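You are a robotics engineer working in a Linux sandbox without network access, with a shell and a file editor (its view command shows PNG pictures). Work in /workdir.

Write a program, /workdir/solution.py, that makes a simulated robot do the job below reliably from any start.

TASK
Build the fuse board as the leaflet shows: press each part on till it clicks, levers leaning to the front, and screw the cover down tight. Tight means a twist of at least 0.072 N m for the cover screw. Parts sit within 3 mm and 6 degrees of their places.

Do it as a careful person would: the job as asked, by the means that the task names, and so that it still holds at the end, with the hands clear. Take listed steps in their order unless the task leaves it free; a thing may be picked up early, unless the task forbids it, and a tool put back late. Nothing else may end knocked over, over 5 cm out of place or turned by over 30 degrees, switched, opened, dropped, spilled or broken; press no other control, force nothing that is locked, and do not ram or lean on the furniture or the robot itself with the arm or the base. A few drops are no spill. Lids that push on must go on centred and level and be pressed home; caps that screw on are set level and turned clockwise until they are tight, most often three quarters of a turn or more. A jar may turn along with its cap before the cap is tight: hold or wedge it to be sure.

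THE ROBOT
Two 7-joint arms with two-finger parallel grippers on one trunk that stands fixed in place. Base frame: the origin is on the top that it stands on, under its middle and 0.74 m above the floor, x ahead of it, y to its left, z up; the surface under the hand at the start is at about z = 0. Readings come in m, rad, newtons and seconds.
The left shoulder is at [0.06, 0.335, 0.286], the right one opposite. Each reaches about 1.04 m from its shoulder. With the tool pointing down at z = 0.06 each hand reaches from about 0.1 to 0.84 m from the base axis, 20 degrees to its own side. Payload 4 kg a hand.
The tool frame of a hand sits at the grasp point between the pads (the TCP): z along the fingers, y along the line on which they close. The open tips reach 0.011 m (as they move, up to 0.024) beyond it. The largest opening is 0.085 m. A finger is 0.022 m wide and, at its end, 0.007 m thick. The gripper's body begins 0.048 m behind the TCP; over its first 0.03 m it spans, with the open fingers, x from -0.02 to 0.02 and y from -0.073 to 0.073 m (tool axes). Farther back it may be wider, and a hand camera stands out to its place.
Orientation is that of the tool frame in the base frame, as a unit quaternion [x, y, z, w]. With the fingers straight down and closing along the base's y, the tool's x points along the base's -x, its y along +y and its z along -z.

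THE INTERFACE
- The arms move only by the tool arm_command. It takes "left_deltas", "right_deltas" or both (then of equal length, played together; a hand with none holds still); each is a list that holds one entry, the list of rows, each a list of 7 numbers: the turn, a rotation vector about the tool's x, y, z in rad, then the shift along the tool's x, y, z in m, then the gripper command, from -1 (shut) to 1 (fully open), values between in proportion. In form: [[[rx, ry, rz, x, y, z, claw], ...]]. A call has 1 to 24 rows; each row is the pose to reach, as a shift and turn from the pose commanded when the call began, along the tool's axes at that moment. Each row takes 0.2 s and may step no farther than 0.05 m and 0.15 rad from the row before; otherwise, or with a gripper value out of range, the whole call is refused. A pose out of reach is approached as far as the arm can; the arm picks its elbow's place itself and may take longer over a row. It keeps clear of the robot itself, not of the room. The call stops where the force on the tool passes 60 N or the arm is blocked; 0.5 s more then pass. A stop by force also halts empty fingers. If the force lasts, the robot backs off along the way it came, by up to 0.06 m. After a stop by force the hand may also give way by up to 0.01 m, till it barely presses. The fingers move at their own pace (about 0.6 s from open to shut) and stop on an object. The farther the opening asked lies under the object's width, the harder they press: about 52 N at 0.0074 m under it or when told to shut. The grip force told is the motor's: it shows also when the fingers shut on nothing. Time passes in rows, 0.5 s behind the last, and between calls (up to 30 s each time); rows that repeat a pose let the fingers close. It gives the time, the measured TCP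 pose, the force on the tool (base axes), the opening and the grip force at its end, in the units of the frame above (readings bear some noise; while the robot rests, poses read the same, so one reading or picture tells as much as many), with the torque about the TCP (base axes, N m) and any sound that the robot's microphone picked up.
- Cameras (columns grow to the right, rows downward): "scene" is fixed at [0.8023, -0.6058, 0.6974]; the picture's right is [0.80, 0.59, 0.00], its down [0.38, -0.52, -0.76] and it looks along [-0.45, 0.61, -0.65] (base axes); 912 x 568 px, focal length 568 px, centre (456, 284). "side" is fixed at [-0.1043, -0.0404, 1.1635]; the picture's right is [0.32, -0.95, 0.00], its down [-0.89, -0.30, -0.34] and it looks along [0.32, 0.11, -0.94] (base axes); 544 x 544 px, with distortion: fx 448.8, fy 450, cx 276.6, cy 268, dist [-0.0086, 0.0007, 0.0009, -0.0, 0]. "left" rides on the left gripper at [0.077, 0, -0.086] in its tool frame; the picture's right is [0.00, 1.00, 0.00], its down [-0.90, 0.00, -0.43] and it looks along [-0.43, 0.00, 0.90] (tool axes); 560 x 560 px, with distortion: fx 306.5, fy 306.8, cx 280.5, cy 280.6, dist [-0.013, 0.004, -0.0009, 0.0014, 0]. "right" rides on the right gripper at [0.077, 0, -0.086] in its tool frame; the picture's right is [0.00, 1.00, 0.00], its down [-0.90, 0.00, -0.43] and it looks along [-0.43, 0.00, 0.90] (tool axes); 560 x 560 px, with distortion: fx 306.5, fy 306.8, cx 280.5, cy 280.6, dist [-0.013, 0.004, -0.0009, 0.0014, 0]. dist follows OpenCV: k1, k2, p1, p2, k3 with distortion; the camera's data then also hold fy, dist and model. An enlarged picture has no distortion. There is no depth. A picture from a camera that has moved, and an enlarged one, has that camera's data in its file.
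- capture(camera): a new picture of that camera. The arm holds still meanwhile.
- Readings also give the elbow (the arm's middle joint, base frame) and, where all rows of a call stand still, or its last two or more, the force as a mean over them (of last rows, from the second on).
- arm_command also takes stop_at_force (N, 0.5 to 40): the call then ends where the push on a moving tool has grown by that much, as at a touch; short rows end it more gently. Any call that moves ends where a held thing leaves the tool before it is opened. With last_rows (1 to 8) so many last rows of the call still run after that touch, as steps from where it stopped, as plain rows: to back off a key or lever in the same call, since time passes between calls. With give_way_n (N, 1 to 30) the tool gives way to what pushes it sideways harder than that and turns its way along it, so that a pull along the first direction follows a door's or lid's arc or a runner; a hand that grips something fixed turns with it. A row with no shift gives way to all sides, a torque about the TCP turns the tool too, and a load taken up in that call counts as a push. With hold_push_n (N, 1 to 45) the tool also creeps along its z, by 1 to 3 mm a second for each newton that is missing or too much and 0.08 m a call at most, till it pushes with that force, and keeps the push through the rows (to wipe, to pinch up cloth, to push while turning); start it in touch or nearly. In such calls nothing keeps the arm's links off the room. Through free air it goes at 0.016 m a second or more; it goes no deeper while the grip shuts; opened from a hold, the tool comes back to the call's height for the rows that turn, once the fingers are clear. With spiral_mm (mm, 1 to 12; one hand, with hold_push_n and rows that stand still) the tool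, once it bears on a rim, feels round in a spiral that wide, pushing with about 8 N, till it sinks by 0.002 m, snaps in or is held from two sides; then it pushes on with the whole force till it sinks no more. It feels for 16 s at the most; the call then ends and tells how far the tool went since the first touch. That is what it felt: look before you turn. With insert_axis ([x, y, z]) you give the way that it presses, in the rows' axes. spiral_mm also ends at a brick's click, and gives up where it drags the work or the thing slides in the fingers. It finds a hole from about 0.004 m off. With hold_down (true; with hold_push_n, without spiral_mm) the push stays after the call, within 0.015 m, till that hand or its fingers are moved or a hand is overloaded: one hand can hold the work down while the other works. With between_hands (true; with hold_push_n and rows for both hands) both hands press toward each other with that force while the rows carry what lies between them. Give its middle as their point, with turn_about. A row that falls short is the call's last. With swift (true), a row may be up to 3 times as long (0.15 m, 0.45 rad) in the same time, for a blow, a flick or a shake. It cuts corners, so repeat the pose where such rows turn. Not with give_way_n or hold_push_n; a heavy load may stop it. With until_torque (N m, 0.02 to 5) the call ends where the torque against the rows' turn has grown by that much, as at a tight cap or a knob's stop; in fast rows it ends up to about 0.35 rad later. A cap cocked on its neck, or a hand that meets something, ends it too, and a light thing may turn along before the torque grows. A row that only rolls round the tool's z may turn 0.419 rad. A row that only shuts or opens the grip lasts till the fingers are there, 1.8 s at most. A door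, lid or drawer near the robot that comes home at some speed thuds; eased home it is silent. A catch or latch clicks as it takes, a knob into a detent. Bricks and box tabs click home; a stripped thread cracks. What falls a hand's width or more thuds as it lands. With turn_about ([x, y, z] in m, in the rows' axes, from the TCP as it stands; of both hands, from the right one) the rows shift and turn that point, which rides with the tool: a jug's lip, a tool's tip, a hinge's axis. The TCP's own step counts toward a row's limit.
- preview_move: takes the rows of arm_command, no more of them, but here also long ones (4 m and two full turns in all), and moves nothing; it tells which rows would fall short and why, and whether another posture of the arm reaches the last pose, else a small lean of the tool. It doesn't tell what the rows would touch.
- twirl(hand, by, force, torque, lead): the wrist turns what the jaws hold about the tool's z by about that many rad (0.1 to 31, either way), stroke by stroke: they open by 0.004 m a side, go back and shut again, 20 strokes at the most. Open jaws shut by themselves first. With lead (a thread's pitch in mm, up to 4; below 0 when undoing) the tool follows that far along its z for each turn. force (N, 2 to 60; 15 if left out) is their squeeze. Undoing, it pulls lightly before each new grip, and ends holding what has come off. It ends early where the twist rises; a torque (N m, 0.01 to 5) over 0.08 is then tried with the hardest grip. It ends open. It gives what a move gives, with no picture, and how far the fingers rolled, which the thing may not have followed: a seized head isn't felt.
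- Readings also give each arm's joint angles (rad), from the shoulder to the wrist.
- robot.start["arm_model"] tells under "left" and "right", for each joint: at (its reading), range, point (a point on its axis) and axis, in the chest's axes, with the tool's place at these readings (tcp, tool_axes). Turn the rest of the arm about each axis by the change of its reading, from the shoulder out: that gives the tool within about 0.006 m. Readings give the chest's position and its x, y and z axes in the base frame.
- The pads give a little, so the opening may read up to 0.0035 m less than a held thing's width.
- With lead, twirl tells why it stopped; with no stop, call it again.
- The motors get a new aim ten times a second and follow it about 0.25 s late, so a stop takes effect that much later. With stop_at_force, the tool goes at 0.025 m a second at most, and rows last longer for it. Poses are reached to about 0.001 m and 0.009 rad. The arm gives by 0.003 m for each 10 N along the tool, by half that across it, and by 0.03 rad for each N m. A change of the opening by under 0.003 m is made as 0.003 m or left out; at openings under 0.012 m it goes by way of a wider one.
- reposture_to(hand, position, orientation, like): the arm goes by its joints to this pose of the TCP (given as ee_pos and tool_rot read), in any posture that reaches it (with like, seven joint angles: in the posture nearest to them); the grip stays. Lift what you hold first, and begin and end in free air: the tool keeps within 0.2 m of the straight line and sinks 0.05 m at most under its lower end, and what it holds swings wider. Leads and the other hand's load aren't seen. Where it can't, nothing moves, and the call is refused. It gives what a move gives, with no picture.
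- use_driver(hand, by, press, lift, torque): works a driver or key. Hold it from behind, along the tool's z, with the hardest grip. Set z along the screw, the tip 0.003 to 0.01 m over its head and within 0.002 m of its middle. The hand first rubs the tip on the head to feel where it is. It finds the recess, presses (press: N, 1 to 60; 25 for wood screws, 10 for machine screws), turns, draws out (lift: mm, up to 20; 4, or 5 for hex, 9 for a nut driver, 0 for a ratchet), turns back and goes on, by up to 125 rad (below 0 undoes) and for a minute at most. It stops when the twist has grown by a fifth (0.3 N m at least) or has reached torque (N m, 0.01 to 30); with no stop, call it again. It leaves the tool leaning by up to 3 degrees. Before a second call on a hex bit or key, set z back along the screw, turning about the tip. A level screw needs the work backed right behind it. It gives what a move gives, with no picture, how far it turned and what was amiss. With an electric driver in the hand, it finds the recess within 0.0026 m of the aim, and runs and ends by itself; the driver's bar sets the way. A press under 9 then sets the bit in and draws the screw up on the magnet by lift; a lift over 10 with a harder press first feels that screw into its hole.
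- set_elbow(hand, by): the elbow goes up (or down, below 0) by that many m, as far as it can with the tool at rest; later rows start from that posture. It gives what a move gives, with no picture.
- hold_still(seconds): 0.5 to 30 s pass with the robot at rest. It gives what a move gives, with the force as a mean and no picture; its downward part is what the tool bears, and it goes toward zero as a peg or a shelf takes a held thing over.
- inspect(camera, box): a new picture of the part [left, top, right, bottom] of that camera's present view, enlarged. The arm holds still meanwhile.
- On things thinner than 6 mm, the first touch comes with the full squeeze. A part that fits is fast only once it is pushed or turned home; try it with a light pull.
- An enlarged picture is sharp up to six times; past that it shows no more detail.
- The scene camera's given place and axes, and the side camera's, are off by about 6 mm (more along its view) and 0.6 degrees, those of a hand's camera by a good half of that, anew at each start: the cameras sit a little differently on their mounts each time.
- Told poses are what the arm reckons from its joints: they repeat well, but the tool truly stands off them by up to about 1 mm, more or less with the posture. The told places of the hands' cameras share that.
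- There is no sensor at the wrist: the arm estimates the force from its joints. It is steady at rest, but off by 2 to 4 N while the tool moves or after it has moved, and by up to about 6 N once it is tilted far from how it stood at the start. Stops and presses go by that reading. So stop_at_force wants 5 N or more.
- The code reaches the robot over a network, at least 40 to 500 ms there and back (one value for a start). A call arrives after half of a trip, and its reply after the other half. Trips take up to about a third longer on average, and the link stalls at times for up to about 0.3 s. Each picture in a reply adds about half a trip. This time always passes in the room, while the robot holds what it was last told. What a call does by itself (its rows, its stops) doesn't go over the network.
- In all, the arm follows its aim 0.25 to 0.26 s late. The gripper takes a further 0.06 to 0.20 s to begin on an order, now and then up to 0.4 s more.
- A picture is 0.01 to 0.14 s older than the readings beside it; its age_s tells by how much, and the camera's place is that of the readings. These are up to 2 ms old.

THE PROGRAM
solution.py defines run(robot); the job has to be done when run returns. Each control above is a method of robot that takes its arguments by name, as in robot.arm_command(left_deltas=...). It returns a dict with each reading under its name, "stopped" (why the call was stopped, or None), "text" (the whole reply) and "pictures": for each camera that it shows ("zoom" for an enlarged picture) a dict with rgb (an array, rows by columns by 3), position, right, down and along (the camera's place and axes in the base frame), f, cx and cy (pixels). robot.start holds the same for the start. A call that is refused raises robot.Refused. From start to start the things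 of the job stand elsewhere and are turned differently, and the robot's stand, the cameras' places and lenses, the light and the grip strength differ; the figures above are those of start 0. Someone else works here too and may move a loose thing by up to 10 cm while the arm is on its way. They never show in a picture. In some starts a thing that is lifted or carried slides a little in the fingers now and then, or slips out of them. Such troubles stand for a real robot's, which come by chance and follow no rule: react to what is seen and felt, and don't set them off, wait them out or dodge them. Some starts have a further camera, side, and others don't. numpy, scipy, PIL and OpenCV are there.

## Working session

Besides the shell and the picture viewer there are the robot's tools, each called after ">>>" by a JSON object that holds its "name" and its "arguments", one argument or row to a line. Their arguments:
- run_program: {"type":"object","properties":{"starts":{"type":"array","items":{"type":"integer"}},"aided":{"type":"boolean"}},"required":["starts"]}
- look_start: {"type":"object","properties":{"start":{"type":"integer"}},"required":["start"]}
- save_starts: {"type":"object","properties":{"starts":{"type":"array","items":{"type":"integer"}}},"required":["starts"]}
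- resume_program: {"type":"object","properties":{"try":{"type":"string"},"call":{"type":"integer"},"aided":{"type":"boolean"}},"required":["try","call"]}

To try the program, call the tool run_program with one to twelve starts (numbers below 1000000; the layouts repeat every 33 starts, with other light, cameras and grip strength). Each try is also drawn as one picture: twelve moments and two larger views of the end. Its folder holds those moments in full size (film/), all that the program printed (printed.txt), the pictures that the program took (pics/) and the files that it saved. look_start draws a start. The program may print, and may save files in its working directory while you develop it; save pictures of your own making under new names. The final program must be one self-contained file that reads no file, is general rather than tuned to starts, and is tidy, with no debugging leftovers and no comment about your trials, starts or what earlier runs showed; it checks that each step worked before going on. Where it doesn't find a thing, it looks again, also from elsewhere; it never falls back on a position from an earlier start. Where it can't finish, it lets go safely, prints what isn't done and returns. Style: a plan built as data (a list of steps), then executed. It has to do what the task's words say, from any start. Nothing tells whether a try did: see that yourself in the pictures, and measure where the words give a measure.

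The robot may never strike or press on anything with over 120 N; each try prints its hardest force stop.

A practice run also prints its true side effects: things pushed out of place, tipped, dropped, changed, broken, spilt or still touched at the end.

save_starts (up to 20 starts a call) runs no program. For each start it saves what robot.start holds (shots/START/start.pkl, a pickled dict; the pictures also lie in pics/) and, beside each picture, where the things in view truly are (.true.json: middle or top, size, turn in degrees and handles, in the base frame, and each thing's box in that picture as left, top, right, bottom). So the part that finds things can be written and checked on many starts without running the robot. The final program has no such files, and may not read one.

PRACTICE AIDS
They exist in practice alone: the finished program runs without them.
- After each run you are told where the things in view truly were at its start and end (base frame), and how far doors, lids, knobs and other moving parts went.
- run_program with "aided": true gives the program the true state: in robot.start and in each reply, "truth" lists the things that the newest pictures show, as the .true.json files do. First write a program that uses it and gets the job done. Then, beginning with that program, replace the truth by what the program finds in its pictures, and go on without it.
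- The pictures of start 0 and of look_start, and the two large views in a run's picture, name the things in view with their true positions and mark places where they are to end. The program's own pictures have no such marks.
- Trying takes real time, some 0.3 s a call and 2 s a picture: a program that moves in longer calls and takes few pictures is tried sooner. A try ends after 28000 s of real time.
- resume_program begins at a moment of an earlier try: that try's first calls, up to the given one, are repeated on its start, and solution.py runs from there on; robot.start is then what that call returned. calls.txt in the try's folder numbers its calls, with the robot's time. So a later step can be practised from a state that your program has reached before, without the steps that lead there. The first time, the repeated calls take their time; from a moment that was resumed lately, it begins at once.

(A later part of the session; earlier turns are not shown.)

```bash
cd /workdir; cat tools/explib.py tools/explib2.py tools/exp.sh; cat tmp/mbox.py tmp/mmod.py tmp/mcov.py; cat tools/meas.py; cat tmp/e3.py
```

```text
import numpy as np, math, pickle, json
from scipy.spatial.transform import Rotation as Rot
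np.set_printoptions(precision=4, suppress=True, linewidth=160)
def Rz(a): return Rot.from_rotvec([0,0,a]).as_matrix()
def rv(v): return Rot.from_rotvec(v).as_matrix()
DOWN=np.diag([-1.,1,-1])
class Arm:
    def __init__(s,robot,side):
        s.r=robot;s.side=side;s.take(robot.start);s.sync();s.g=s.op/0.085*2-1; s.g=min(1,s.g)
    def take(s,o):
        s.o=o;s.mp=np.array(o[s.side+'_ee_pos']);s.mR=Rot.from_quat(o[s.side+'_tool_rot']).as_matrix()
        s.F=np.array(o[s.side+'_ft_force']);s.T=np.array(o[s.side+'_wrist_torque']);s.op=o[s.side+'_opening'];s.q=np.array(o[s.side+'_joint angles'])
    def sync(s): s.p=s.mp.copy();s.R=s.mR.copy()
    def rows(s,poses,**kw):
        rows=[list(Rot.from_matrix(s.R.T@R).as_rotvec())+list(s.R.T@(p-s.p))+[g] for p,R,g in poses]
        o=s.r.arm_command(**{s.side+'_deltas':[[[float(x) for x in r] for r in rows]]},**kw)
        s.take(o)
        s.p,s.R,s.g=poses[-1]
        if o['stopped'] or kw.get('hold_push_n'): s.sync()
        return o
    def go(s,p=None,R=None,w=None,step=0.04,astep=0.13,**kw):
        p=s.p if p is None else np.array(p,float);R=s.R if R is None else R
        g=s.g if w is None else w/0.085*2-1
        p0,R0=s.p,s.R;d=Rot.from_matrix(R0.T@R).as_rotvec()
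        n=max(1,math.ceil(np.linalg.norm(p-p0)/step),math.ceil(np.linalg.norm(d)/astep))
        P=[(p0+(p-p0)*k/n,R0@rv(d*k/n),g) for k in range(1,n+1)]
        for i in range(0,n,24):
            o=s.rows(P[i:i+24],**kw)
            if o['stopped']: print('STOP',o['stopped']);break
        return o
    def rep(s,tag=''):
        print(tag,s.side,'p',s.mp,'err',(s.mp-s.p)*1000,'rerr',Rot.from_matrix(s.mR@s.R.T).as_rotvec(),'F',s.F,'T',s.T,'op',s.op,'q',s.q,'t',s.o['time_s'])
def thing(o,name):
    return [t for t in o['truth'] if t['name']==name]
def proj(pic,P):
    d=np.asarray(P,float)-pic['position']
    x=d@pic['right']/(d@pic['along']);y=d@pic['down']/(d@pic['along'])
    return np.array([pic['cx']+pic['f']*x,pic['cy']+pic.get('fy',pic['f'])*y])
def zoom(robot,pic,cam,P,half):
    u,v=proj(pic,P);b=[u-half,v-half,u+half,v+half]
    H,W=pic['rgb'].shape[:2]
    b=[max(0,b[0]),max(0,b[1]),min(W,b[2]),min(H,b[3])]
    return robot.inspect(camera=cam,box=[int(round(x)) for x in b])['pictures']['zoom']
CAMP=np.array([0.077,0,-0.086])
def viewpose(target,dist,tilt,az,yaw):
    """tool z leans by tilt toward azimuth az; camera is dist from target, which lies 12 deg off tool z"""
    R=rv(np.array([math.sin(az),-math.cos(az),0])*tilt)@Rz(yaw)@DOWN
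    d=R@np.array([-math.sin(0.17),0,math.cos(0.17)])
    return np.asarray(target)-d*dist-R@CAMP,R
def rep_to(A,p,R,like=None):
    kw={} if like is None else {'like':[float(x) for x in like]}
    o=A.r.reposture_to(hand=A.side,position=[float(x) for x in p],orientation=[float(x) for x in Rot.from_matrix(R).as_quat()],**kw)
    A.take(o);A.p=np.array(p,float);A.R=R.copy()
    if o['stopped']: print('STOP',o['stopped']);A.sync()
    return o
LOG=[]
def snap(A,tag,box=None):
    if box is None: o=A.r.capture(camera=A.side);pic=o['pictures'][A.side]
    else: o=A.r.inspect(camera=A.side,box=[int(round(b)) for b in box]);pic=o['pictures']['zoom']
    LOG.append(dict(tag=tag,side=A.side,pic=pic,p=A.mp.copy(),R=A.mR.copy(),q=A.q.copy(),op=A.op,box=box,truth=o.get('truth')))
    return pic
def savelog(): pickle.dump(LOG,open('log.pkl','wb'))
def zbox(pic,P,half):
    u,v=proj(pic,P);u=min(max(u,half),560-half);v=min(max(v,half),560-half)
    return [u-half,v-half,u+half,v+half]
def brief(o):
    keep=[l for l in o['text'].split('\n') if not any(l.startswith(k) for k in ('left_','right_','chest','time_s','left joints','right joints'))]
    print('   >>',o['stopped'],keep,[k for k in o if k not in ('stopped','text','truth','pictures') and not k.startswith(('left','right','chest','time'))])
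def tr(robot,*names,cam='side'):
    o=robot.capture(camera=cam)
    print('   truth',[(t['name'],t['centre'],t['yaw'],t['tilt']) for t in o['truth'] if t['name'] in names])
import time
def chain(A):
    if not hasattr(A,'c'):
        o=pickle.load(open('/workdir/shots/0/start.pkl','rb')) if 'arm_model' not in A.r.start else A.r.start
        A.c=Chain(o['arm_model'][A.side],pose(o['chest position'],np.array(o['chest axes']).T))
    return A.c
def jgo(A,p,R):
    c=chain(A);G=pose(p,R);Q,C=c.postures(G[None]);C=C[0]+0.02*((Q[0]-A.q)**2).sum(1);k=np.argmin(C);assert np.isfinite(C[k]),'unreachable'
    q=c.settle(Q[0,k],G);t=time.time();t0=A.o['time_s']
    o=rep_to(A,p,R,q);print('jgo',q,'dq',A.q-q,'sim %.1f real %.1f'%(o['time_s']-t0,time.time()-t));return o
#!/bin/sh
cd /workdir; cat src/a_geometry.py src/b_chain.py tools/explib.py tools/explib2.py $1 > solution.py
import sys;sys.path[:0]=['/workdir/tools']
from meas import *
import meas
meas.OFF=float(sys.argv[1])
P=dict(zip([f'l{i}' for i in range(6)],[1.7858,-0.4078,2.4713,-1.1273,3.3177,3.6485]))
P.update(lw=0.45,cc=3,bx=314.8,by=186,bz=0,byaw=0,W=141,D=96,wt=3,wh=46.5,fl=3,ry=-10,rw=17.5,rz=13.5,rl=99.7,sl=107,sh=29,sc=1.5,sz=26,
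 tx=57.5,ty=66,tl=47.5,tw=11.5,th=27,tt=33,til=44.5,tiw=8.5,tf=28,px=123.5,pr=7,ph=71,pb=54,pw=7,hr=3,
 ux1=-66.5,ux2=13,uy=-62,uw=4.5,ud=5.7,uh=50,cw=13,ch=67,ct=71,pitch=18,p0=33,p1=51,pw2=8.3,l0y=-85,l1y=51)
for t in ('box0','box2','box3','box4'):
    for i in range(6): P[f'v{t}_{i}']=0.
idx=[i for i,l in enumerate(L) if l['tag'].startswith('box')]
def build(P):
    g=type('G',(),P)
    s=[block('grey',both(g.W),both(g.D),(0,g.fl)),block('steel',both(g.rl+5),both(g.rw,g.ry),(g.rz-1,g.rz))]
    for k in (-1,1):
        s+=[block('grey',both(g.W),(k*g.D,k*(g.D-g.wt)),(0,g.wh)),block('grey',(k*g.W,k*(g.W-g.wt)),both(g.D),(0,g.wh)),
            hull('dark',block('',(k*g.rl,k*g.sl),both(g.rw,g.ry),(g.rz,g.sz)),block('',(k*(g.rl+g.sc),k*g.sl),both(g.rw,g.ry),(g.rz,g.sh))),
            block('dark',both(g.tl,k*g.tx),both(g.tw,g.ty),(0,g.tf)),
            block('grey',both(g.pw,k*g.px),both(g.pw),(0,g.pb)),rod('brass',k*g.px,0,g.pr,(g.pb,g.ph)),rod('black',k*g.px,0,g.hr,(g.pb,g.ph+.05))]
        for j in (-1,1):
            s+=[block('col',both(g.tl,k*g.tx),(g.ty+j*g.tw,g.ty+j*g.tiw),(g.th,g.tt)),block('col',(k*g.tx+j*g.tl,k*g.tx+j*g.til),both(g.tw,g.ty),(g.th,g.tt)),
                hull('grey',block('',(k*g.W,k*(g.W-g.cw)),(j*g.D,j*(g.D-g.cw)),(0,g.ch)),block('',(k*(g.W-g.cc),k*(g.W-g.cw+g.cc)),(j*(g.D-g.cc),j*(g.D-g.cw+g.cc)),(0,g.ct)))]
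    s+=[block('dark',both(g.uw,x),both(g.ud,g.uy),(0,g.uh)) for x in (g.ux1,g.ux2)]
    for a,b in [(0,0),(1,1),(2,2),(4,4),(5,5),(6,7),(8,8),(9,10)]:
        s.append(block('c',((a-5)*g.pitch-g.pw2,(b-5)*g.pitch+g.pw2),(g.p0,g.p1),(0,g.fl+.1)))
    s+=[block('w',both(g.lw,(a-5.5)*g.pitch),(-85,g.p0),(0,g.fl+.05)) for a in range(12)]
    return {'box':(s,shift(g.bx*MM,g.by*MM,g.bz*MM)@turn(Z*(g.byaw-90)*DEG),idx)}
free=[k for k in P if k not in('fl','l0y','l1y','pitch','th')]
prior={k:(1.5 if k[-1] in '012' else 3.0) for k in P if k[0]=='v'}
P,cal=fitall(P,build,cams,free,[2,2,1.5,1.5,1,1,0.8,0.8],prior)
print({k:round(float(v),1) for k,v in P.items() if k[0]=='v'})
pickle.dump(P,open('/workdir/tmp/Pbox.pkl','wb'))
sol,T,_=build(P)['box'];S=Shape(sol)
mont([draw(cams[i],cal(P,cams[i]),[(S,T)]) for i in (2,4,9,16,18,13)],'/workdir/tmp/a.png',3,1.1)
import sys;sys.path[:0]=['/workdir/tools']
from meas import *
import meas
meas.OFF=0.5
P=dict(zip([f'r{i}' for i in range(6)],[0.9,2.9,6.3,-7.3,0.5,4.9]))
P.update(w1=8.8,w2=17.8,hl=41,sh=50,nl=22.5,nh=72,rz=5.8,rw=18,rc=2.5,cz=4,cx=1.5,cy=1.,lw=2.2,la=-10,lb=5,lc=-16,ld=-11.5,lh=82,pa=-21.5,pb=11,pw=0.8,hy=-32,hr=3.8,sy=32,sr=3,oa=-20,ob=12,oh=75,ow=1.3,
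 bl=44,bw=8,bh=16,bc=1,bcz=1.2,al=41,aw=5,ah=24)
O={'pur':(279,-138,-84),'sur':(431,-243,-104),'bla':(442,-8,-65),'rcd':(479,-109,112),'iso':(451,-336,67),'gre':(267,-368.7,-2)}
for k,v in O.items(): P[k+'x'],P[k+'y'],P[k+'a']=v
for t in set(l['tag'] for l in L if l['side']=='right' and l['tag'][-1]!='z'):
    for i in range(6): P[f'v{t}_{i}']=0.
def module(g,w,kind):
    s=[block('w',both(w),both(g.hl),(g.rz,g.sh)),block('w',both(w),both(g.nl),(g.rz,g.nh))]
    for k in (-1,1): s.append(hull('w',block('',both(w),(k*g.rw,k*g.hl),(g.cz,g.rz+1)),block('',both(w-g.cx),(k*(g.rw+g.rc),k*(g.hl-g.cy)),(0,0.01))))
    for x in ([0] if w<10 else [-9,9]): s+=[rod('k',x,g.hy,g.hr,(40,g.sh+.05)),rod('s',x,g.sy,g.sr,(40,g.sh+.3))]
    if kind=='lever': s+=[prism('c',both(w-g.lw),[(g.la,g.nh),(g.lb,g.nh),(g.lc,g.lh),(g.ld,g.lh)]),block('c',both(w-g.pw),(g.pa,g.pb),(70,g.nh+.3))]
    if kind=='surge': s+=[block('c',both(w-g.ow),(g.oa,g.ob),(70,g.oh))]
    return s
def ids(t): return [i for i,l in enumerate(L) if l['tag'].startswith(t) and l['tag'][-1]=='z']
def build(P):
    g=type('G',(),P);B={}
    at=lambda k,z:shift(P[k+'x']*MM,P[k+'y']*MM,z*MM)@turn(Z*P[k+'a']*DEG)
    for k,kind in (('pur','lever'),('sur','surge'),('bla','')): B[k]=(module(g,g.w1,kind),at(k,0),ids(k))
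    for k in ('rcd','iso'): B[k]=(module(g,g.w2,'lever'),at(k,g.w2)@turn(-Y*90*DEG)@shift(z=-41*MM),ids(k))
    B['gre']=([hull('c',block('',both(g.bl),both(g.bw),(g.bcz,g.bh)),block('',both(g.bl-g.bc),both(g.bw-g.bc),(0,0.01))),block('b',both(g.al),both(g.aw),(5,g.ah))],at('gre',g.bw)@turn(X*90*DEG)@shift(z=-12.5*MM),ids('gre'))
    return B
if len(sys.argv)>1:
    prior={k:(0.5 if k[-1] in '012' else 1.5) for k in P if k[0]=='v'}
    for k in O: prior.update({k+'x':1,k+'y':1,k+'a':3})
    P,cal=fitall(P,build,cams,[k for k in P if k[0]=='r' and k[1].isdigit() or k[:3] in O or k[0]=='v'],[6,4,4,3,2,2],prior)
    P,cal=fitall(P,build,cams,list(P),[2,2,1.5,1,1,0.7,0.7],prior)
else: cal=lambda P,c:np.array([P[c.side[0]+str(i)] for i in range(6)])*0.001
B=build(P)
mont([draw(cams[i],cal(P,cams[i]),[(Shape(B[L[i]['tag'][:3]][0]),B[L[i]['tag'][:3]][1])]) for i in (36,40,42,44,46,48,50,54,56,60,62,64)],'/workdir/tmp/a.png',4,0.85)
import sys;sys.path[:0]=['/workdir/tools']
from meas import *
import meas
meas.OFF=0.5
P=dict(zip([f'l{i}' for i in range(6)],[3.05,0.49,2.45,0.45,-1.76,3.4]))
P.update(W=144.5,D=99.5,h=38,rh=50,wy=-10,wl=101,ww=24.5,rl=104,rw=27.5,hx=123,hr=3.2,t0=42,t1=72,tw=18,la=-42,lb=-72,ll=99,
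 sx=108/2,sa=-14.5,sb=-6.5,sh=19,tz0=8,tz1=9.5,te=14.5,thw=3.5,py=10,pr=2.5,
 kl=40,kw=17,kh=12,ks=22,hd=4.5,h0=22,h1=25,hs=2.3)
O={'cov':(383,505.5,88),'bus':(156.5,599.8,-113),'scr':(225.7,420,-90)}
for k,v in O.items(): P[k+'x'],P[k+'y'],P[k+'a']=v
for t in set(l['tag'] for l in L if l['side']=='left' and l['tag'][-1]!='z'):
    for i in range(6): P[f'v{t}_{i}']=0.
def ids(t): return [i for i,l in enumerate(L) if l['tag'].startswith(t)]
def build(P):
    g=type('G',(),P);B={}
    at=lambda k,z:shift(P[k+'x']*MM,P[k+'y']*MM,z*MM)@turn(Z*P[k+'a']*DEG)
    s=[block('w',both(g.W),(-g.D,g.wy-g.ww-1),(g.h-3,g.h)),block('w',both(g.W),(g.D,g.wy+g.ww+1),(g.h-3,g.h))]
    for k in (-1,1):
        s+=[block('w',(k*g.W,k*(g.wl+1)),both(g.D),(g.h-3,g.h)),block('w',(k*g.W,k*(g.W-3)),both(g.D),(0,g.h)),block('w',both(g.W),(k*g.D,k*(g.D-3)),(0,g.h)),block('g',both(g.rl),(g.wy+k*g.ww,g.wy+k*g.rw),(g.h,g.rh)),block('g',(k*g.rl,k*g.wl),both(g.rw,g.wy),(g.h,g.rh)),rod('k',k*g.hx,0,g.hr,(g.h-1,g.h+.05))]
    s+=[('y',np.array([(x,y,z) for x,y in ((-g.tw,g.t0),(g.tw,g.t0),(0,g.t1)) for z in (g.h-1,g.h+.1)])*MM),block('l',both(g.ll),(g.la,g.lb),(g.h-1,g.h+.1))]
    B['cov']=(s,at('cov',0),ids('cov'))
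    s=[block('c',both(g.sx),(g.sa,g.sb),(0,g.sh))]
    for i in range(6): s+=[block('o',both(g.thw,(i-2.5)*18),(g.sb-1,g.te),(g.tz0,g.tz1)),rod('o',(i-2.5)*18,g.py,g.pr,(0,g.tz0+.5))]
    B['bus']=(s,at('bus',0),ids('bus'))
    s=[block('c',both(g.kl),both(g.kw),(0,g.kh))]
    for k in (-1,1): s+=[rod('s',k*g.ks,0,g.hd,(g.h0,g.h1)),rod('s',k*g.ks,0,g.hs,(5,g.h0+1))]
    B['scr']=(s,at('scr',0),ids('scr'))
    return B
if len(sys.argv)>1:
    prior={k:(0.5 if k[-1] in '012' else 1.5) for k in P if k[0]=='v'}
    prior.update({f'l{i}':1 for i in range(6)})
    for k in O: prior.update({k+'x':1,k+'y':1,k+'a':1})
    P,cal=fitall(P,build,cams,[k for k in P if k[:3] in O or k[0]=='v' or k in('h','kh','sh','tz1')],[4,3,3],prior);P,cal=fitall(P,build,cams,list(P),[2,2,2,1.5,1,1,0.7,0.7],prior)
else: cal=lambda P,c:np.array([P[c.side[0]+str(i)] for i in range(6)])*0.001
B=build(P)
mont([draw(cams[i],cal(P,cams[i]),[(Shape(B[L[i]['tag'][:3]][0]),B[L[i]['tag'][:3]][1])]) for i in (21,24,25,26,28,30,32,34)],'/workdir/tmp/b.png',4,0.85)
import sys;sys.path[:0]=['/workdir/tools','/workdir/src']
from a_geometry import *
import pickle
from mont import mont
np.set_printoptions(precision=3,suppress=True,linewidth=170)
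OFF=0.0
class Cam:
    def __init__(s,l):
        pic=l['pic'];s.l=l;s.pic=pic;U,_,V=np.linalg.svd(np.c_[pic['right'],pic['down'],pic['along']]);s.T0=pose(pic['position'],U@V)
        s.img=np.log(cv2.GaussianBlur(pic['rgb'].astype('f4'),(0,0),0.8)+12);s.side=l['side']
    def T(s,x): return nudge(s.T0,x)
    def proj(s,P,x):
        c=apply(inv(s.T(x)),P);a,b=c[:,0]/c[:,2],c[:,1]/c[:,2];p=s.pic
        if 'dist' in p:
            k1,k2,p1,p2,_=p['dist'];r=a*a+b*b;k=1+k1*r+k2*r*r
            a,b=a*k+2*p1*a*b+p2*(r+2*a*a),b*k+p1*(r+2*b*b)+2*p2*a*b
        return np.c_[p['cx']-OFF+p['f']*a,p['cy']-OFF+p.get('fy',p['f'])*b]
    def ray(s,uv,x):
        p=s.pic;T=s.T(x);return T[:3,3],unit(T[:3,:3]@[(uv[0]+OFF-p['cx'])/p['f'],(uv[1]+OFF-p['cy'])/p.get('fy',p['f']),1])
def draw(c,x,shapes,scale=1):
    im=cv2.resize(c.pic['rgb'][:,:,::-1].copy(),None,fx=scale,fy=scale,interpolation=cv2.INTER_CUBIC)
    for S,T in shapes:
        P=S.outline(apply(inv(T),c.T(x)[:3,3]),0.001)[0]
        for u,v in (c.proj(apply(T,P),x)+0.5)*scale-0.5:
            if abs(u)<3000 and abs(v)<3000: cv2.circle(im,(int(u*16),int(v*16)),10,(255,0,255),-1,cv2.LINE_AA,4)
    return im
def search(c,uv,n,R):
    k=np.arange(-R-1,R+1.01,0.5);t=np.c_[-n[:,1],n[:,0]]
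    prof=0
    for d in (-1.5,0,1.5):
        q=(uv[:,None]+k[None,:,None]*n[:,None]+d*t[:,None]).astype('f4')
        prof=prof+cv2.remap(c.img,q[...,0],q[...,1],cv2.INTER_LINEAR,borderMode=cv2.BORDER_REPLICATE)/3
    g=np.linalg.norm(prof[:,2:]-prof[:,:-2],axis=2);k=k[1:-1]
    pk=(g[:,1:-1]>g[:,2:])&(g[:,1:-1]>=g[:,:-2])&(g[:,1:-1]>0.025)
    sc=np.where(pk,np.minimum(g[:,1:-1],0.15)*np.exp(-0.5*(k[1:-1]/(R/2))**2),0);j=sc.argmax(1)+1;i=np.arange(len(j))
    a,b,d=g[i,j-1],g[i,j],g[i,j+1]
    return k[j]+0.25*(a-d)/(a-2*b+d-1e-9),sc.max(1)>0
def fitall(P,build,cams,free,radii,prior={},verbose=True):
    """P dict of params; build(P)->{name:(solids,T,[cam idx])}, cal in P as l0..l5,r0..r5 (mm, mrad)"""
    cal=lambda P,c:np.array([P[c.side[0]+str(i)] for i in range(6)])*0.001+np.array([P.get(f"v{c.l['tag'].rstrip('z')}_{i}",0) for i in range(6)])*0.001
    P0=dict(P)
    for Rmm in radii:
        B=build(P);obs=[]
        for name,(sol,T,idx) in B.items():
            S=Shape(sol)
            for i in idx:
                c=cams[i];x=cal(P,c);eye=c.T(x)[:3,3]
                p,al,_,_,e,sh=S.outline(apply(inv(T),eye),0.002)
                W=apply(T,p);uv=c.proj(W,x);t=unit(c.proj(apply(T,p+al*1e-4),x)-uv);n=np.c_[-t[:,1],t[:,0]]
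                ok=(uv>4).all(1)&(uv<555).all(1)
                if c.l['box'] is None: ok&=uv[:,1]<320
                if not ok.any(): continue
                mmpx=np.linalg.norm(W[ok]-eye,axis=1).mean()/c.pic['f']*1000
                d,f=search(c,uv[ok],n[ok],max(2,round(Rmm/mmpx)))
                obs.append((name,c,S.edges[e[ok][f]],sh[ok][f],(uv[ok]+d[:,None]*n[ok])[f],n[ok][f],mmpx))
        def res(P):
            B=build(P);V={k:apply(T,np.vstack([p for _,p in sol])) for k,(sol,T,_) in B.items()}
            return np.concatenate([((c.proj(V[nm][e[:,0]]*(1-s[:,None])+V[nm][e[:,1]]*s[:,None],cal(P,c))-uv)*n).sum(1)*m for nm,c,e,s,uv,n,m in obs])
        r=res(P);J=np.stack([(res({**P,k:P[k]+0.01})-r)/0.01 for k in free],1)
        dx=np.zeros(len(free));pw=np.array([1/prior.get(k,5.0) for k in free])
        for it in range(6):
            w=1/(1+((r+J@dx)/(Rmm/4))**2)/0.5**2
            H=J.T@(J*w[:,None])+np.diag(pw**2)
            dx=-np.linalg.solve(H,J.T@(w*r)+pw**2*np.array([P[k]-P0[k] for k in free]))
        for k,d in zip(free,dx): P[k]+=d
        if verbose: print(Rmm,len(r),'med',np.median(abs(r+J@dx)).round(3))
    sd=np.sqrt(np.diag(np.linalg.inv(H)))
    print(' '.join(f'{k}={P[k]:.2f}'+(f'(±{s:.1f})' if s>0.3 else '') for k,s in zip(free,sd) if k[0]!='v' or '_' not in k))
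    return P,cal
def tri(rays):
    A=sum(np.eye(3)-np.outer(d,d) for p,d in rays);b=sum((np.eye(3)-np.outer(d,d))@p for p,d in rays)
    P=np.linalg.solve(A,b);return P*1000,np.array([np.linalg.norm(np.cross(P-p,d)) for p,d in rays])*1000
L=pickle.load(open('/workdir/runs/005_start0/log.pkl','rb'));cams=[Cam(l) for l in L]
def tipz(w): return 0.011+math.sqrt(0.0575**2-(w/2-0.0057)**2)-0.044
def grip(tip,approach,closing,w,lean=0):
    R=np.c_[np.cross(closing,approach),closing,approach]
    return pose(tip,R)@turn(Y*lean)@shift(z=-tipz(w))
def G(A,T,w=None,**k): return A.go(T[:3,3],T[:3,:3],w,**k)
def J(A,T): return jgo(A,T[:3,3],T[:3,:3])
def cost(A,T): return chain(A).postures(T[None])[1].min()
def run(robot):
    L=Arm(robot,'left');A=Arm(robot,'right');rad=math.radians
    box=shift(0.31505,0.18545)@turn(Z*rad(-90.4))
    bar=shift(0.2666,-0.3687,0.008)@turn(Z*rad(-1.84))@turn(X*90*DEG)@shift(z=-0.0125)
    opts=[grip([0.028,-0.0025,0.0125],-Y,s*Z,0.025,l*DEG) for s in(1,-1) for l in(20,-20)]
    opts=[g for g in opts if g[0,2]<0 and g[0,0]>0]
    ga=min(opts,key=lambda g:cost(A,bar@g));print(ga,cost(A,bar@ga))
    J(A,shift(z=0.12)@bar@ga);G(A,bar@ga@shift(z=-0.03),0.045);G(A,bar@ga);A.rep('at');snap(A,'at');brief(A.go(w=0));A.rep('grip')
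    G(A,shift(z=0.15)@bar@ga);snap(A,'held')
    gb=grip([-0.004,0,0.008],-Z,Y,0.016);gb=gb if gb[0,0]<0 else gb@turn(Z*math.pi)
    H=[shift(x,0,0.25)@turn(Z*a*DEG)@turn(X*b*DEG) for x in(0.35,0.42) for a in range(0,360,15) for b in (30,45,60)]
    H=[h for h in H if (h@ga)[1,2]>0.3]
    h=min(H,key=lambda h:cost(A,h@ga)+cost(L,h@gb));print(h,cost(A,h@ga),cost(L,h@gb))
    J(L,h@gb@shift(z=-0.10));J(A,h@ga);L.go(w=0.034);snap(L,'see');G(L,h@gb@shift(z=-0.03));brief(L.o);snap(L,'near');G(L,h@gb);brief(L.o);L.rep('Lat');snap(L,'Lat')
    o=robot.capture(camera='scene');LOG.append(dict(tag='scene',pic={'rgb':o['pictures']['scene']['rgb'][:560,150:710]}))
    brief(L.go(w=0));L.rep('Lgrip');brief(A.go(w=0.045));G(A,h@ga@shift(z=-0.08));brief(A.o);snap(L,'Lheld')
    J(A,pose([0.35,-0.35,0.3],Rz(rad(180))@DOWN))
    tgt=min([box@shift(-0.058,0.066,0.029)@turn(Z*a) for a in(0,math.pi)],key=lambda t:cost(L,t@gb))
    J(L,shift(z=0.09)@tgt@gb);G(L,shift(z=0.012)@tgt@gb);L.go(L.p);L.rep('over');snap(L,'over')
    for k in range(9):
        o=L.go(L.p-[0,0,0.003]);L.rep('down');brief(o)
        if o['stopped'] or o.get('heard') or L.F[2]>45:break
    snap(L,'in');tr(robot,'green terminal bar',cam='left');L.go(w=0.03);L.go(L.p+[0,0,0.12]);tr(robot,'green terminal bar',cam='left')
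    J(L,pose([0.35,0.4,0.3],Rz(rad(180))@DOWN))
    m=shift(0.4509,-0.3365,0.0178)@turn(Z*rad(65.54))@turn(-Y*90*DEG)@shift(z=-0.041)
    opts=[pose([0,0,0.064],np.c_[np.cross(s*Y,d),s*Y,d])@shift(z=0.008-tipz(0.045)) for s in(1,-1) for d in [unit([-1,0,-1.])]]
    g=max(opts,key=lambda g:(m@g)[2,0]);print(m@g,cost(A,m@g))
    J(A,shift(z=0.12)@m@g);G(A,m@g@shift(z=-0.03),0.065);G(A,m@g);A.rep('at');snap(A,'mat');brief(A.go(w=0));A.rep('grip')
    G(A,shift(z=0.12)@m@g);snap(A,'mheld')
    u=min([shift(0.45,-0.36)@turn(Z*a*DEG) for a in range(0,360,15)],key=lambda u:cost(A,u@g));print(u@g,cost(A,u@g))
    J(A,shift(z=0.12)@u@g);G(A,shift(z=0.01)@u@g);snap(A,'mover');G(A,shift(z=-0.005)@u@g,stop_at_force=6);A.rep('set');A.go(w=0.065);A.go(A.p-A.R[:,2]*0.05);A.go(A.p+[0,0,0.05]);snap(A,'mfree');tr(robot,'main isolator',cam='right');print(np.degrees(yaw_of(u)))
    savelog()
```

View /workdir/start0/pics/000_scene.png

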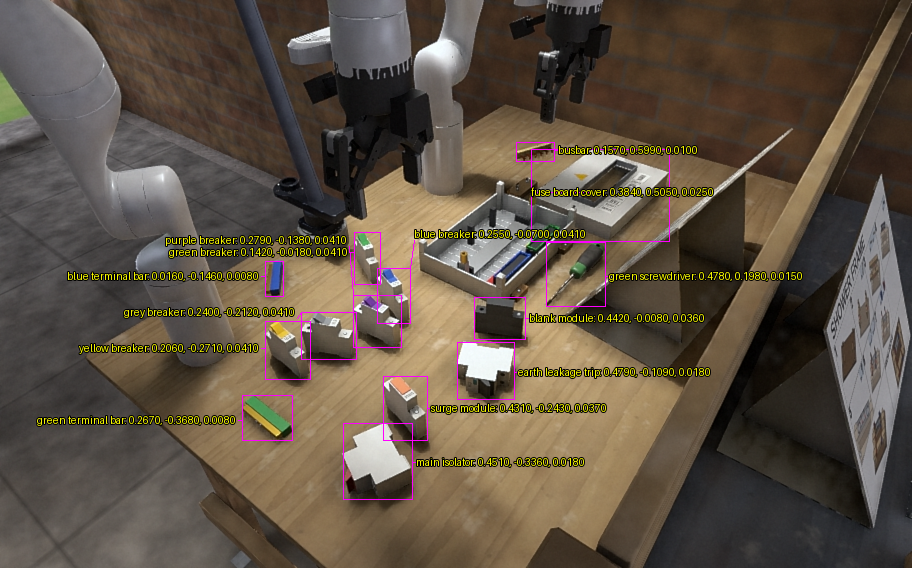

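```bash
cd /workdir; cat > tmp/lay.py <<'E'
import json,glob,numpy as np,cv2,math,pickle
ims=[]
col={'blue':(255,0,0),'green':(0,160,0),'grey':(128,128,128),'yellow':(0,200,220),'purple':(200,0,160),'earth':(0,0,0),'blank':(60,60,60),'surge':(0,128,255),'main':(0,0,255),'busbar':(0,90,200),'fuse':(150,150,150),'cover':(0,0,0),'leaflet':(200,200,0)}
for s in range(33):
    th={}
    for f in glob.glob(f'shots/{s}/pics/*.true.json'):
        for t in json.load(open(f))['things']:
            th[(t['name'],round(t['centre'][0],2),round(t['centre'][1],2))]=t
    im=np.full((330,400,3),255,np.uint8)
    P=lambda x,y:(int(200-y*240),int(290-x*240))
    for y in(-.335,.335): cv2.circle(im,P(.06,y),14,(180,180,180),-1)
    cv2.circle(im,P(0,0),12,(180,180,180),-1)
    for t in th.values():
        c=t['centre'];a=math.radians(t['yaw']);z=t['size'];R=np.array([[math.cos(a),-math.sin(a)],[math.sin(a),math.cos(a)]])
        pts=[P(*(np.array(c[:2])+R@[i*z[0]/2,j*z[1]/2])) for i,j in((1,1),(1,-1),(-1,-1),(-1,1))]
        cv2.polylines(im,[np.array(pts)],True,col[t['name'].split()[0]],2 if t['tilt']>40 else 1)
    cv2.putText(im,f'{s} n={len(th)}',(5,15),0,0.5,(0,0,0));cv2.rectangle(im,(0,0),(399,329),(0,0,0))
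    ims.append(im)
ims+=[ims[0]*0+255]*2
cv2.imwrite('tmp/a.png',np.vstack([np.hstack(ims[i:i+5]) for i in range(0,35,5)]))
print(json.load(open('shots/0/pics/000_scene.true.json'))['things'][:20])
E
python tmp/lay.py
```

```text
[{'name': 'fuse board cover', 'centre': [0.384, 0.505, 0.025], 'size': [0.289, 0.199, 0.05], 'yaw': 88.0, 'tilt': 0, 'foot_top_z': [0.0, 0.05], 'box': [531, 149, 669, 241]}, {'name': 'blank module', 'centre': [0.442, -0.008, 0.036], 'size': [0.018, 0.082, 0.072], 'yaw': -65.0, 'tilt': 0, 'foot_top_z': [0.0, 0.072], 'box': [474, 297, 525, 339]}, {'name': 'green breaker', 'centre': [0.142, -0.018, 0.041], 'size': [0.018, 0.082, 0.082], 'yaw': -115.0, 'tilt': 0, 'foot_top_z': [0.0, 0.082], 'box': [354, 232, 380, 284]}, {'name': 'yellow breaker', 'centre': [0.206, -0.271, 0.041], 'size': [0.018, 0.082, 0.082], 'yaw': -95.0, 'tilt': 0, 'foot_top_z': [0.0, 0.082], 'box': [265, 321, 310, 379]}, {'name': 'grey breaker', 'centre': [0.24, -0.212, 0.041], 'size': [0.018, 0.082, 0.082], 'yaw': -66.0, 'tilt': 0, 'foot_top_z': [0.0, 0.082], 'box': [301, 312, 356, 359]}, {'name': 'blue breaker', 'centre': [0.255, -0.07, 0.041], 'size': [0.018, 0.082, 0.082], 'yaw': -110.0, 'tilt': 0, 'foot_top_z': [0.0, 0.082], 'box': [377, 268, 410, 323]}, {'name': 'purple breaker', 'centre': [0.279, -0.138, 0.041], 'size': [0.018, 0.082, 0.082], 'yaw': -84.0, 'tilt': 0, 'foot_top_z': [0.0, 0.082], 'box': [353, 295, 401, 347]}, {'name': 'earth leakage trip', 'centre': [0.479, -0.109, 0.018], 'size': [0.036, 0.082, 0.082], 'yaw': -103.0, 'tilt': 90, 'foot_top_z': [0.0, 0.036], 'box': [457, 342, 514, 399]}, {'name': 'surge module', 'centre': [0.431, -0.243, 0.037], 'size': [0.018, 0.082, 0.075], 'yaw': -104.0, 'tilt': 0, 'foot_top_z': [0.0, 0.075], 'box': [383, 376, 427, 440]},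 {'name': 'main isolator', 'centre': [0.451, -0.336, 0.018], 'size': [0.036, 0.082, 0.082], 'yaw': -152.0, 'tilt': 90, 'foot_top_z': [0.0, 0.036], 'box': [343, 423, 412, 499]}, {'name': 'busbar', 'centre': [0.157, 0.599, 0.01], 'size': [0.108, 0.029, 0.019], 'yaw': -113.0, 'tilt': 0, 'foot_top_z': [0.0, 0.019], 'box': [516, 142, 554, 161]}, {'name': 'green terminal bar', 'centre': [0.267, -0.368, 0.008], 'size': [0.088, 0.016, 0.025], 'yaw': -2.0, 'tilt': 90, 'foot_top_z': [0.0, 0.016], 'box': [242, 395, 292, 440]}, {'name': 'blue terminal bar', 'centre': [0.016, -0.146, 0.008], 'size': [0.088, 0.016, 0.025], 'yaw': -44.0, 'tilt': 90, 'foot_top_z': [0.0, 0.016], 'box': [265, 261, 283, 296]}, {'name': 'cover screw', 'centre': [0.225, 0.442, 0.016], 'size': [0.009, 0.009, 0.02], 'yaw': -90.0, 'tilt': 0, 'foot_top_z': [0.006, 0.026]}, {'name': 'cover screw', 'centre': [0.225, 0.398, 0.016], 'size': [0.009, 0.009, 0.02], 'yaw': -90.0, 'tilt': 0, 'foot_top_z': [0.006, 0.026]}, {'name': 'green screwdriver', 'centre': [0.478, 0.198, 0.015], 'size': [0.204, 0.034, 0.031], 'yaw': -91.0, 'tilt': 0, 'foot_top_z': [0.0, 0.031], 'handles': [[0.479, 0.254, 0.015]], 'box': [546, 242, 605, 306]}]
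```

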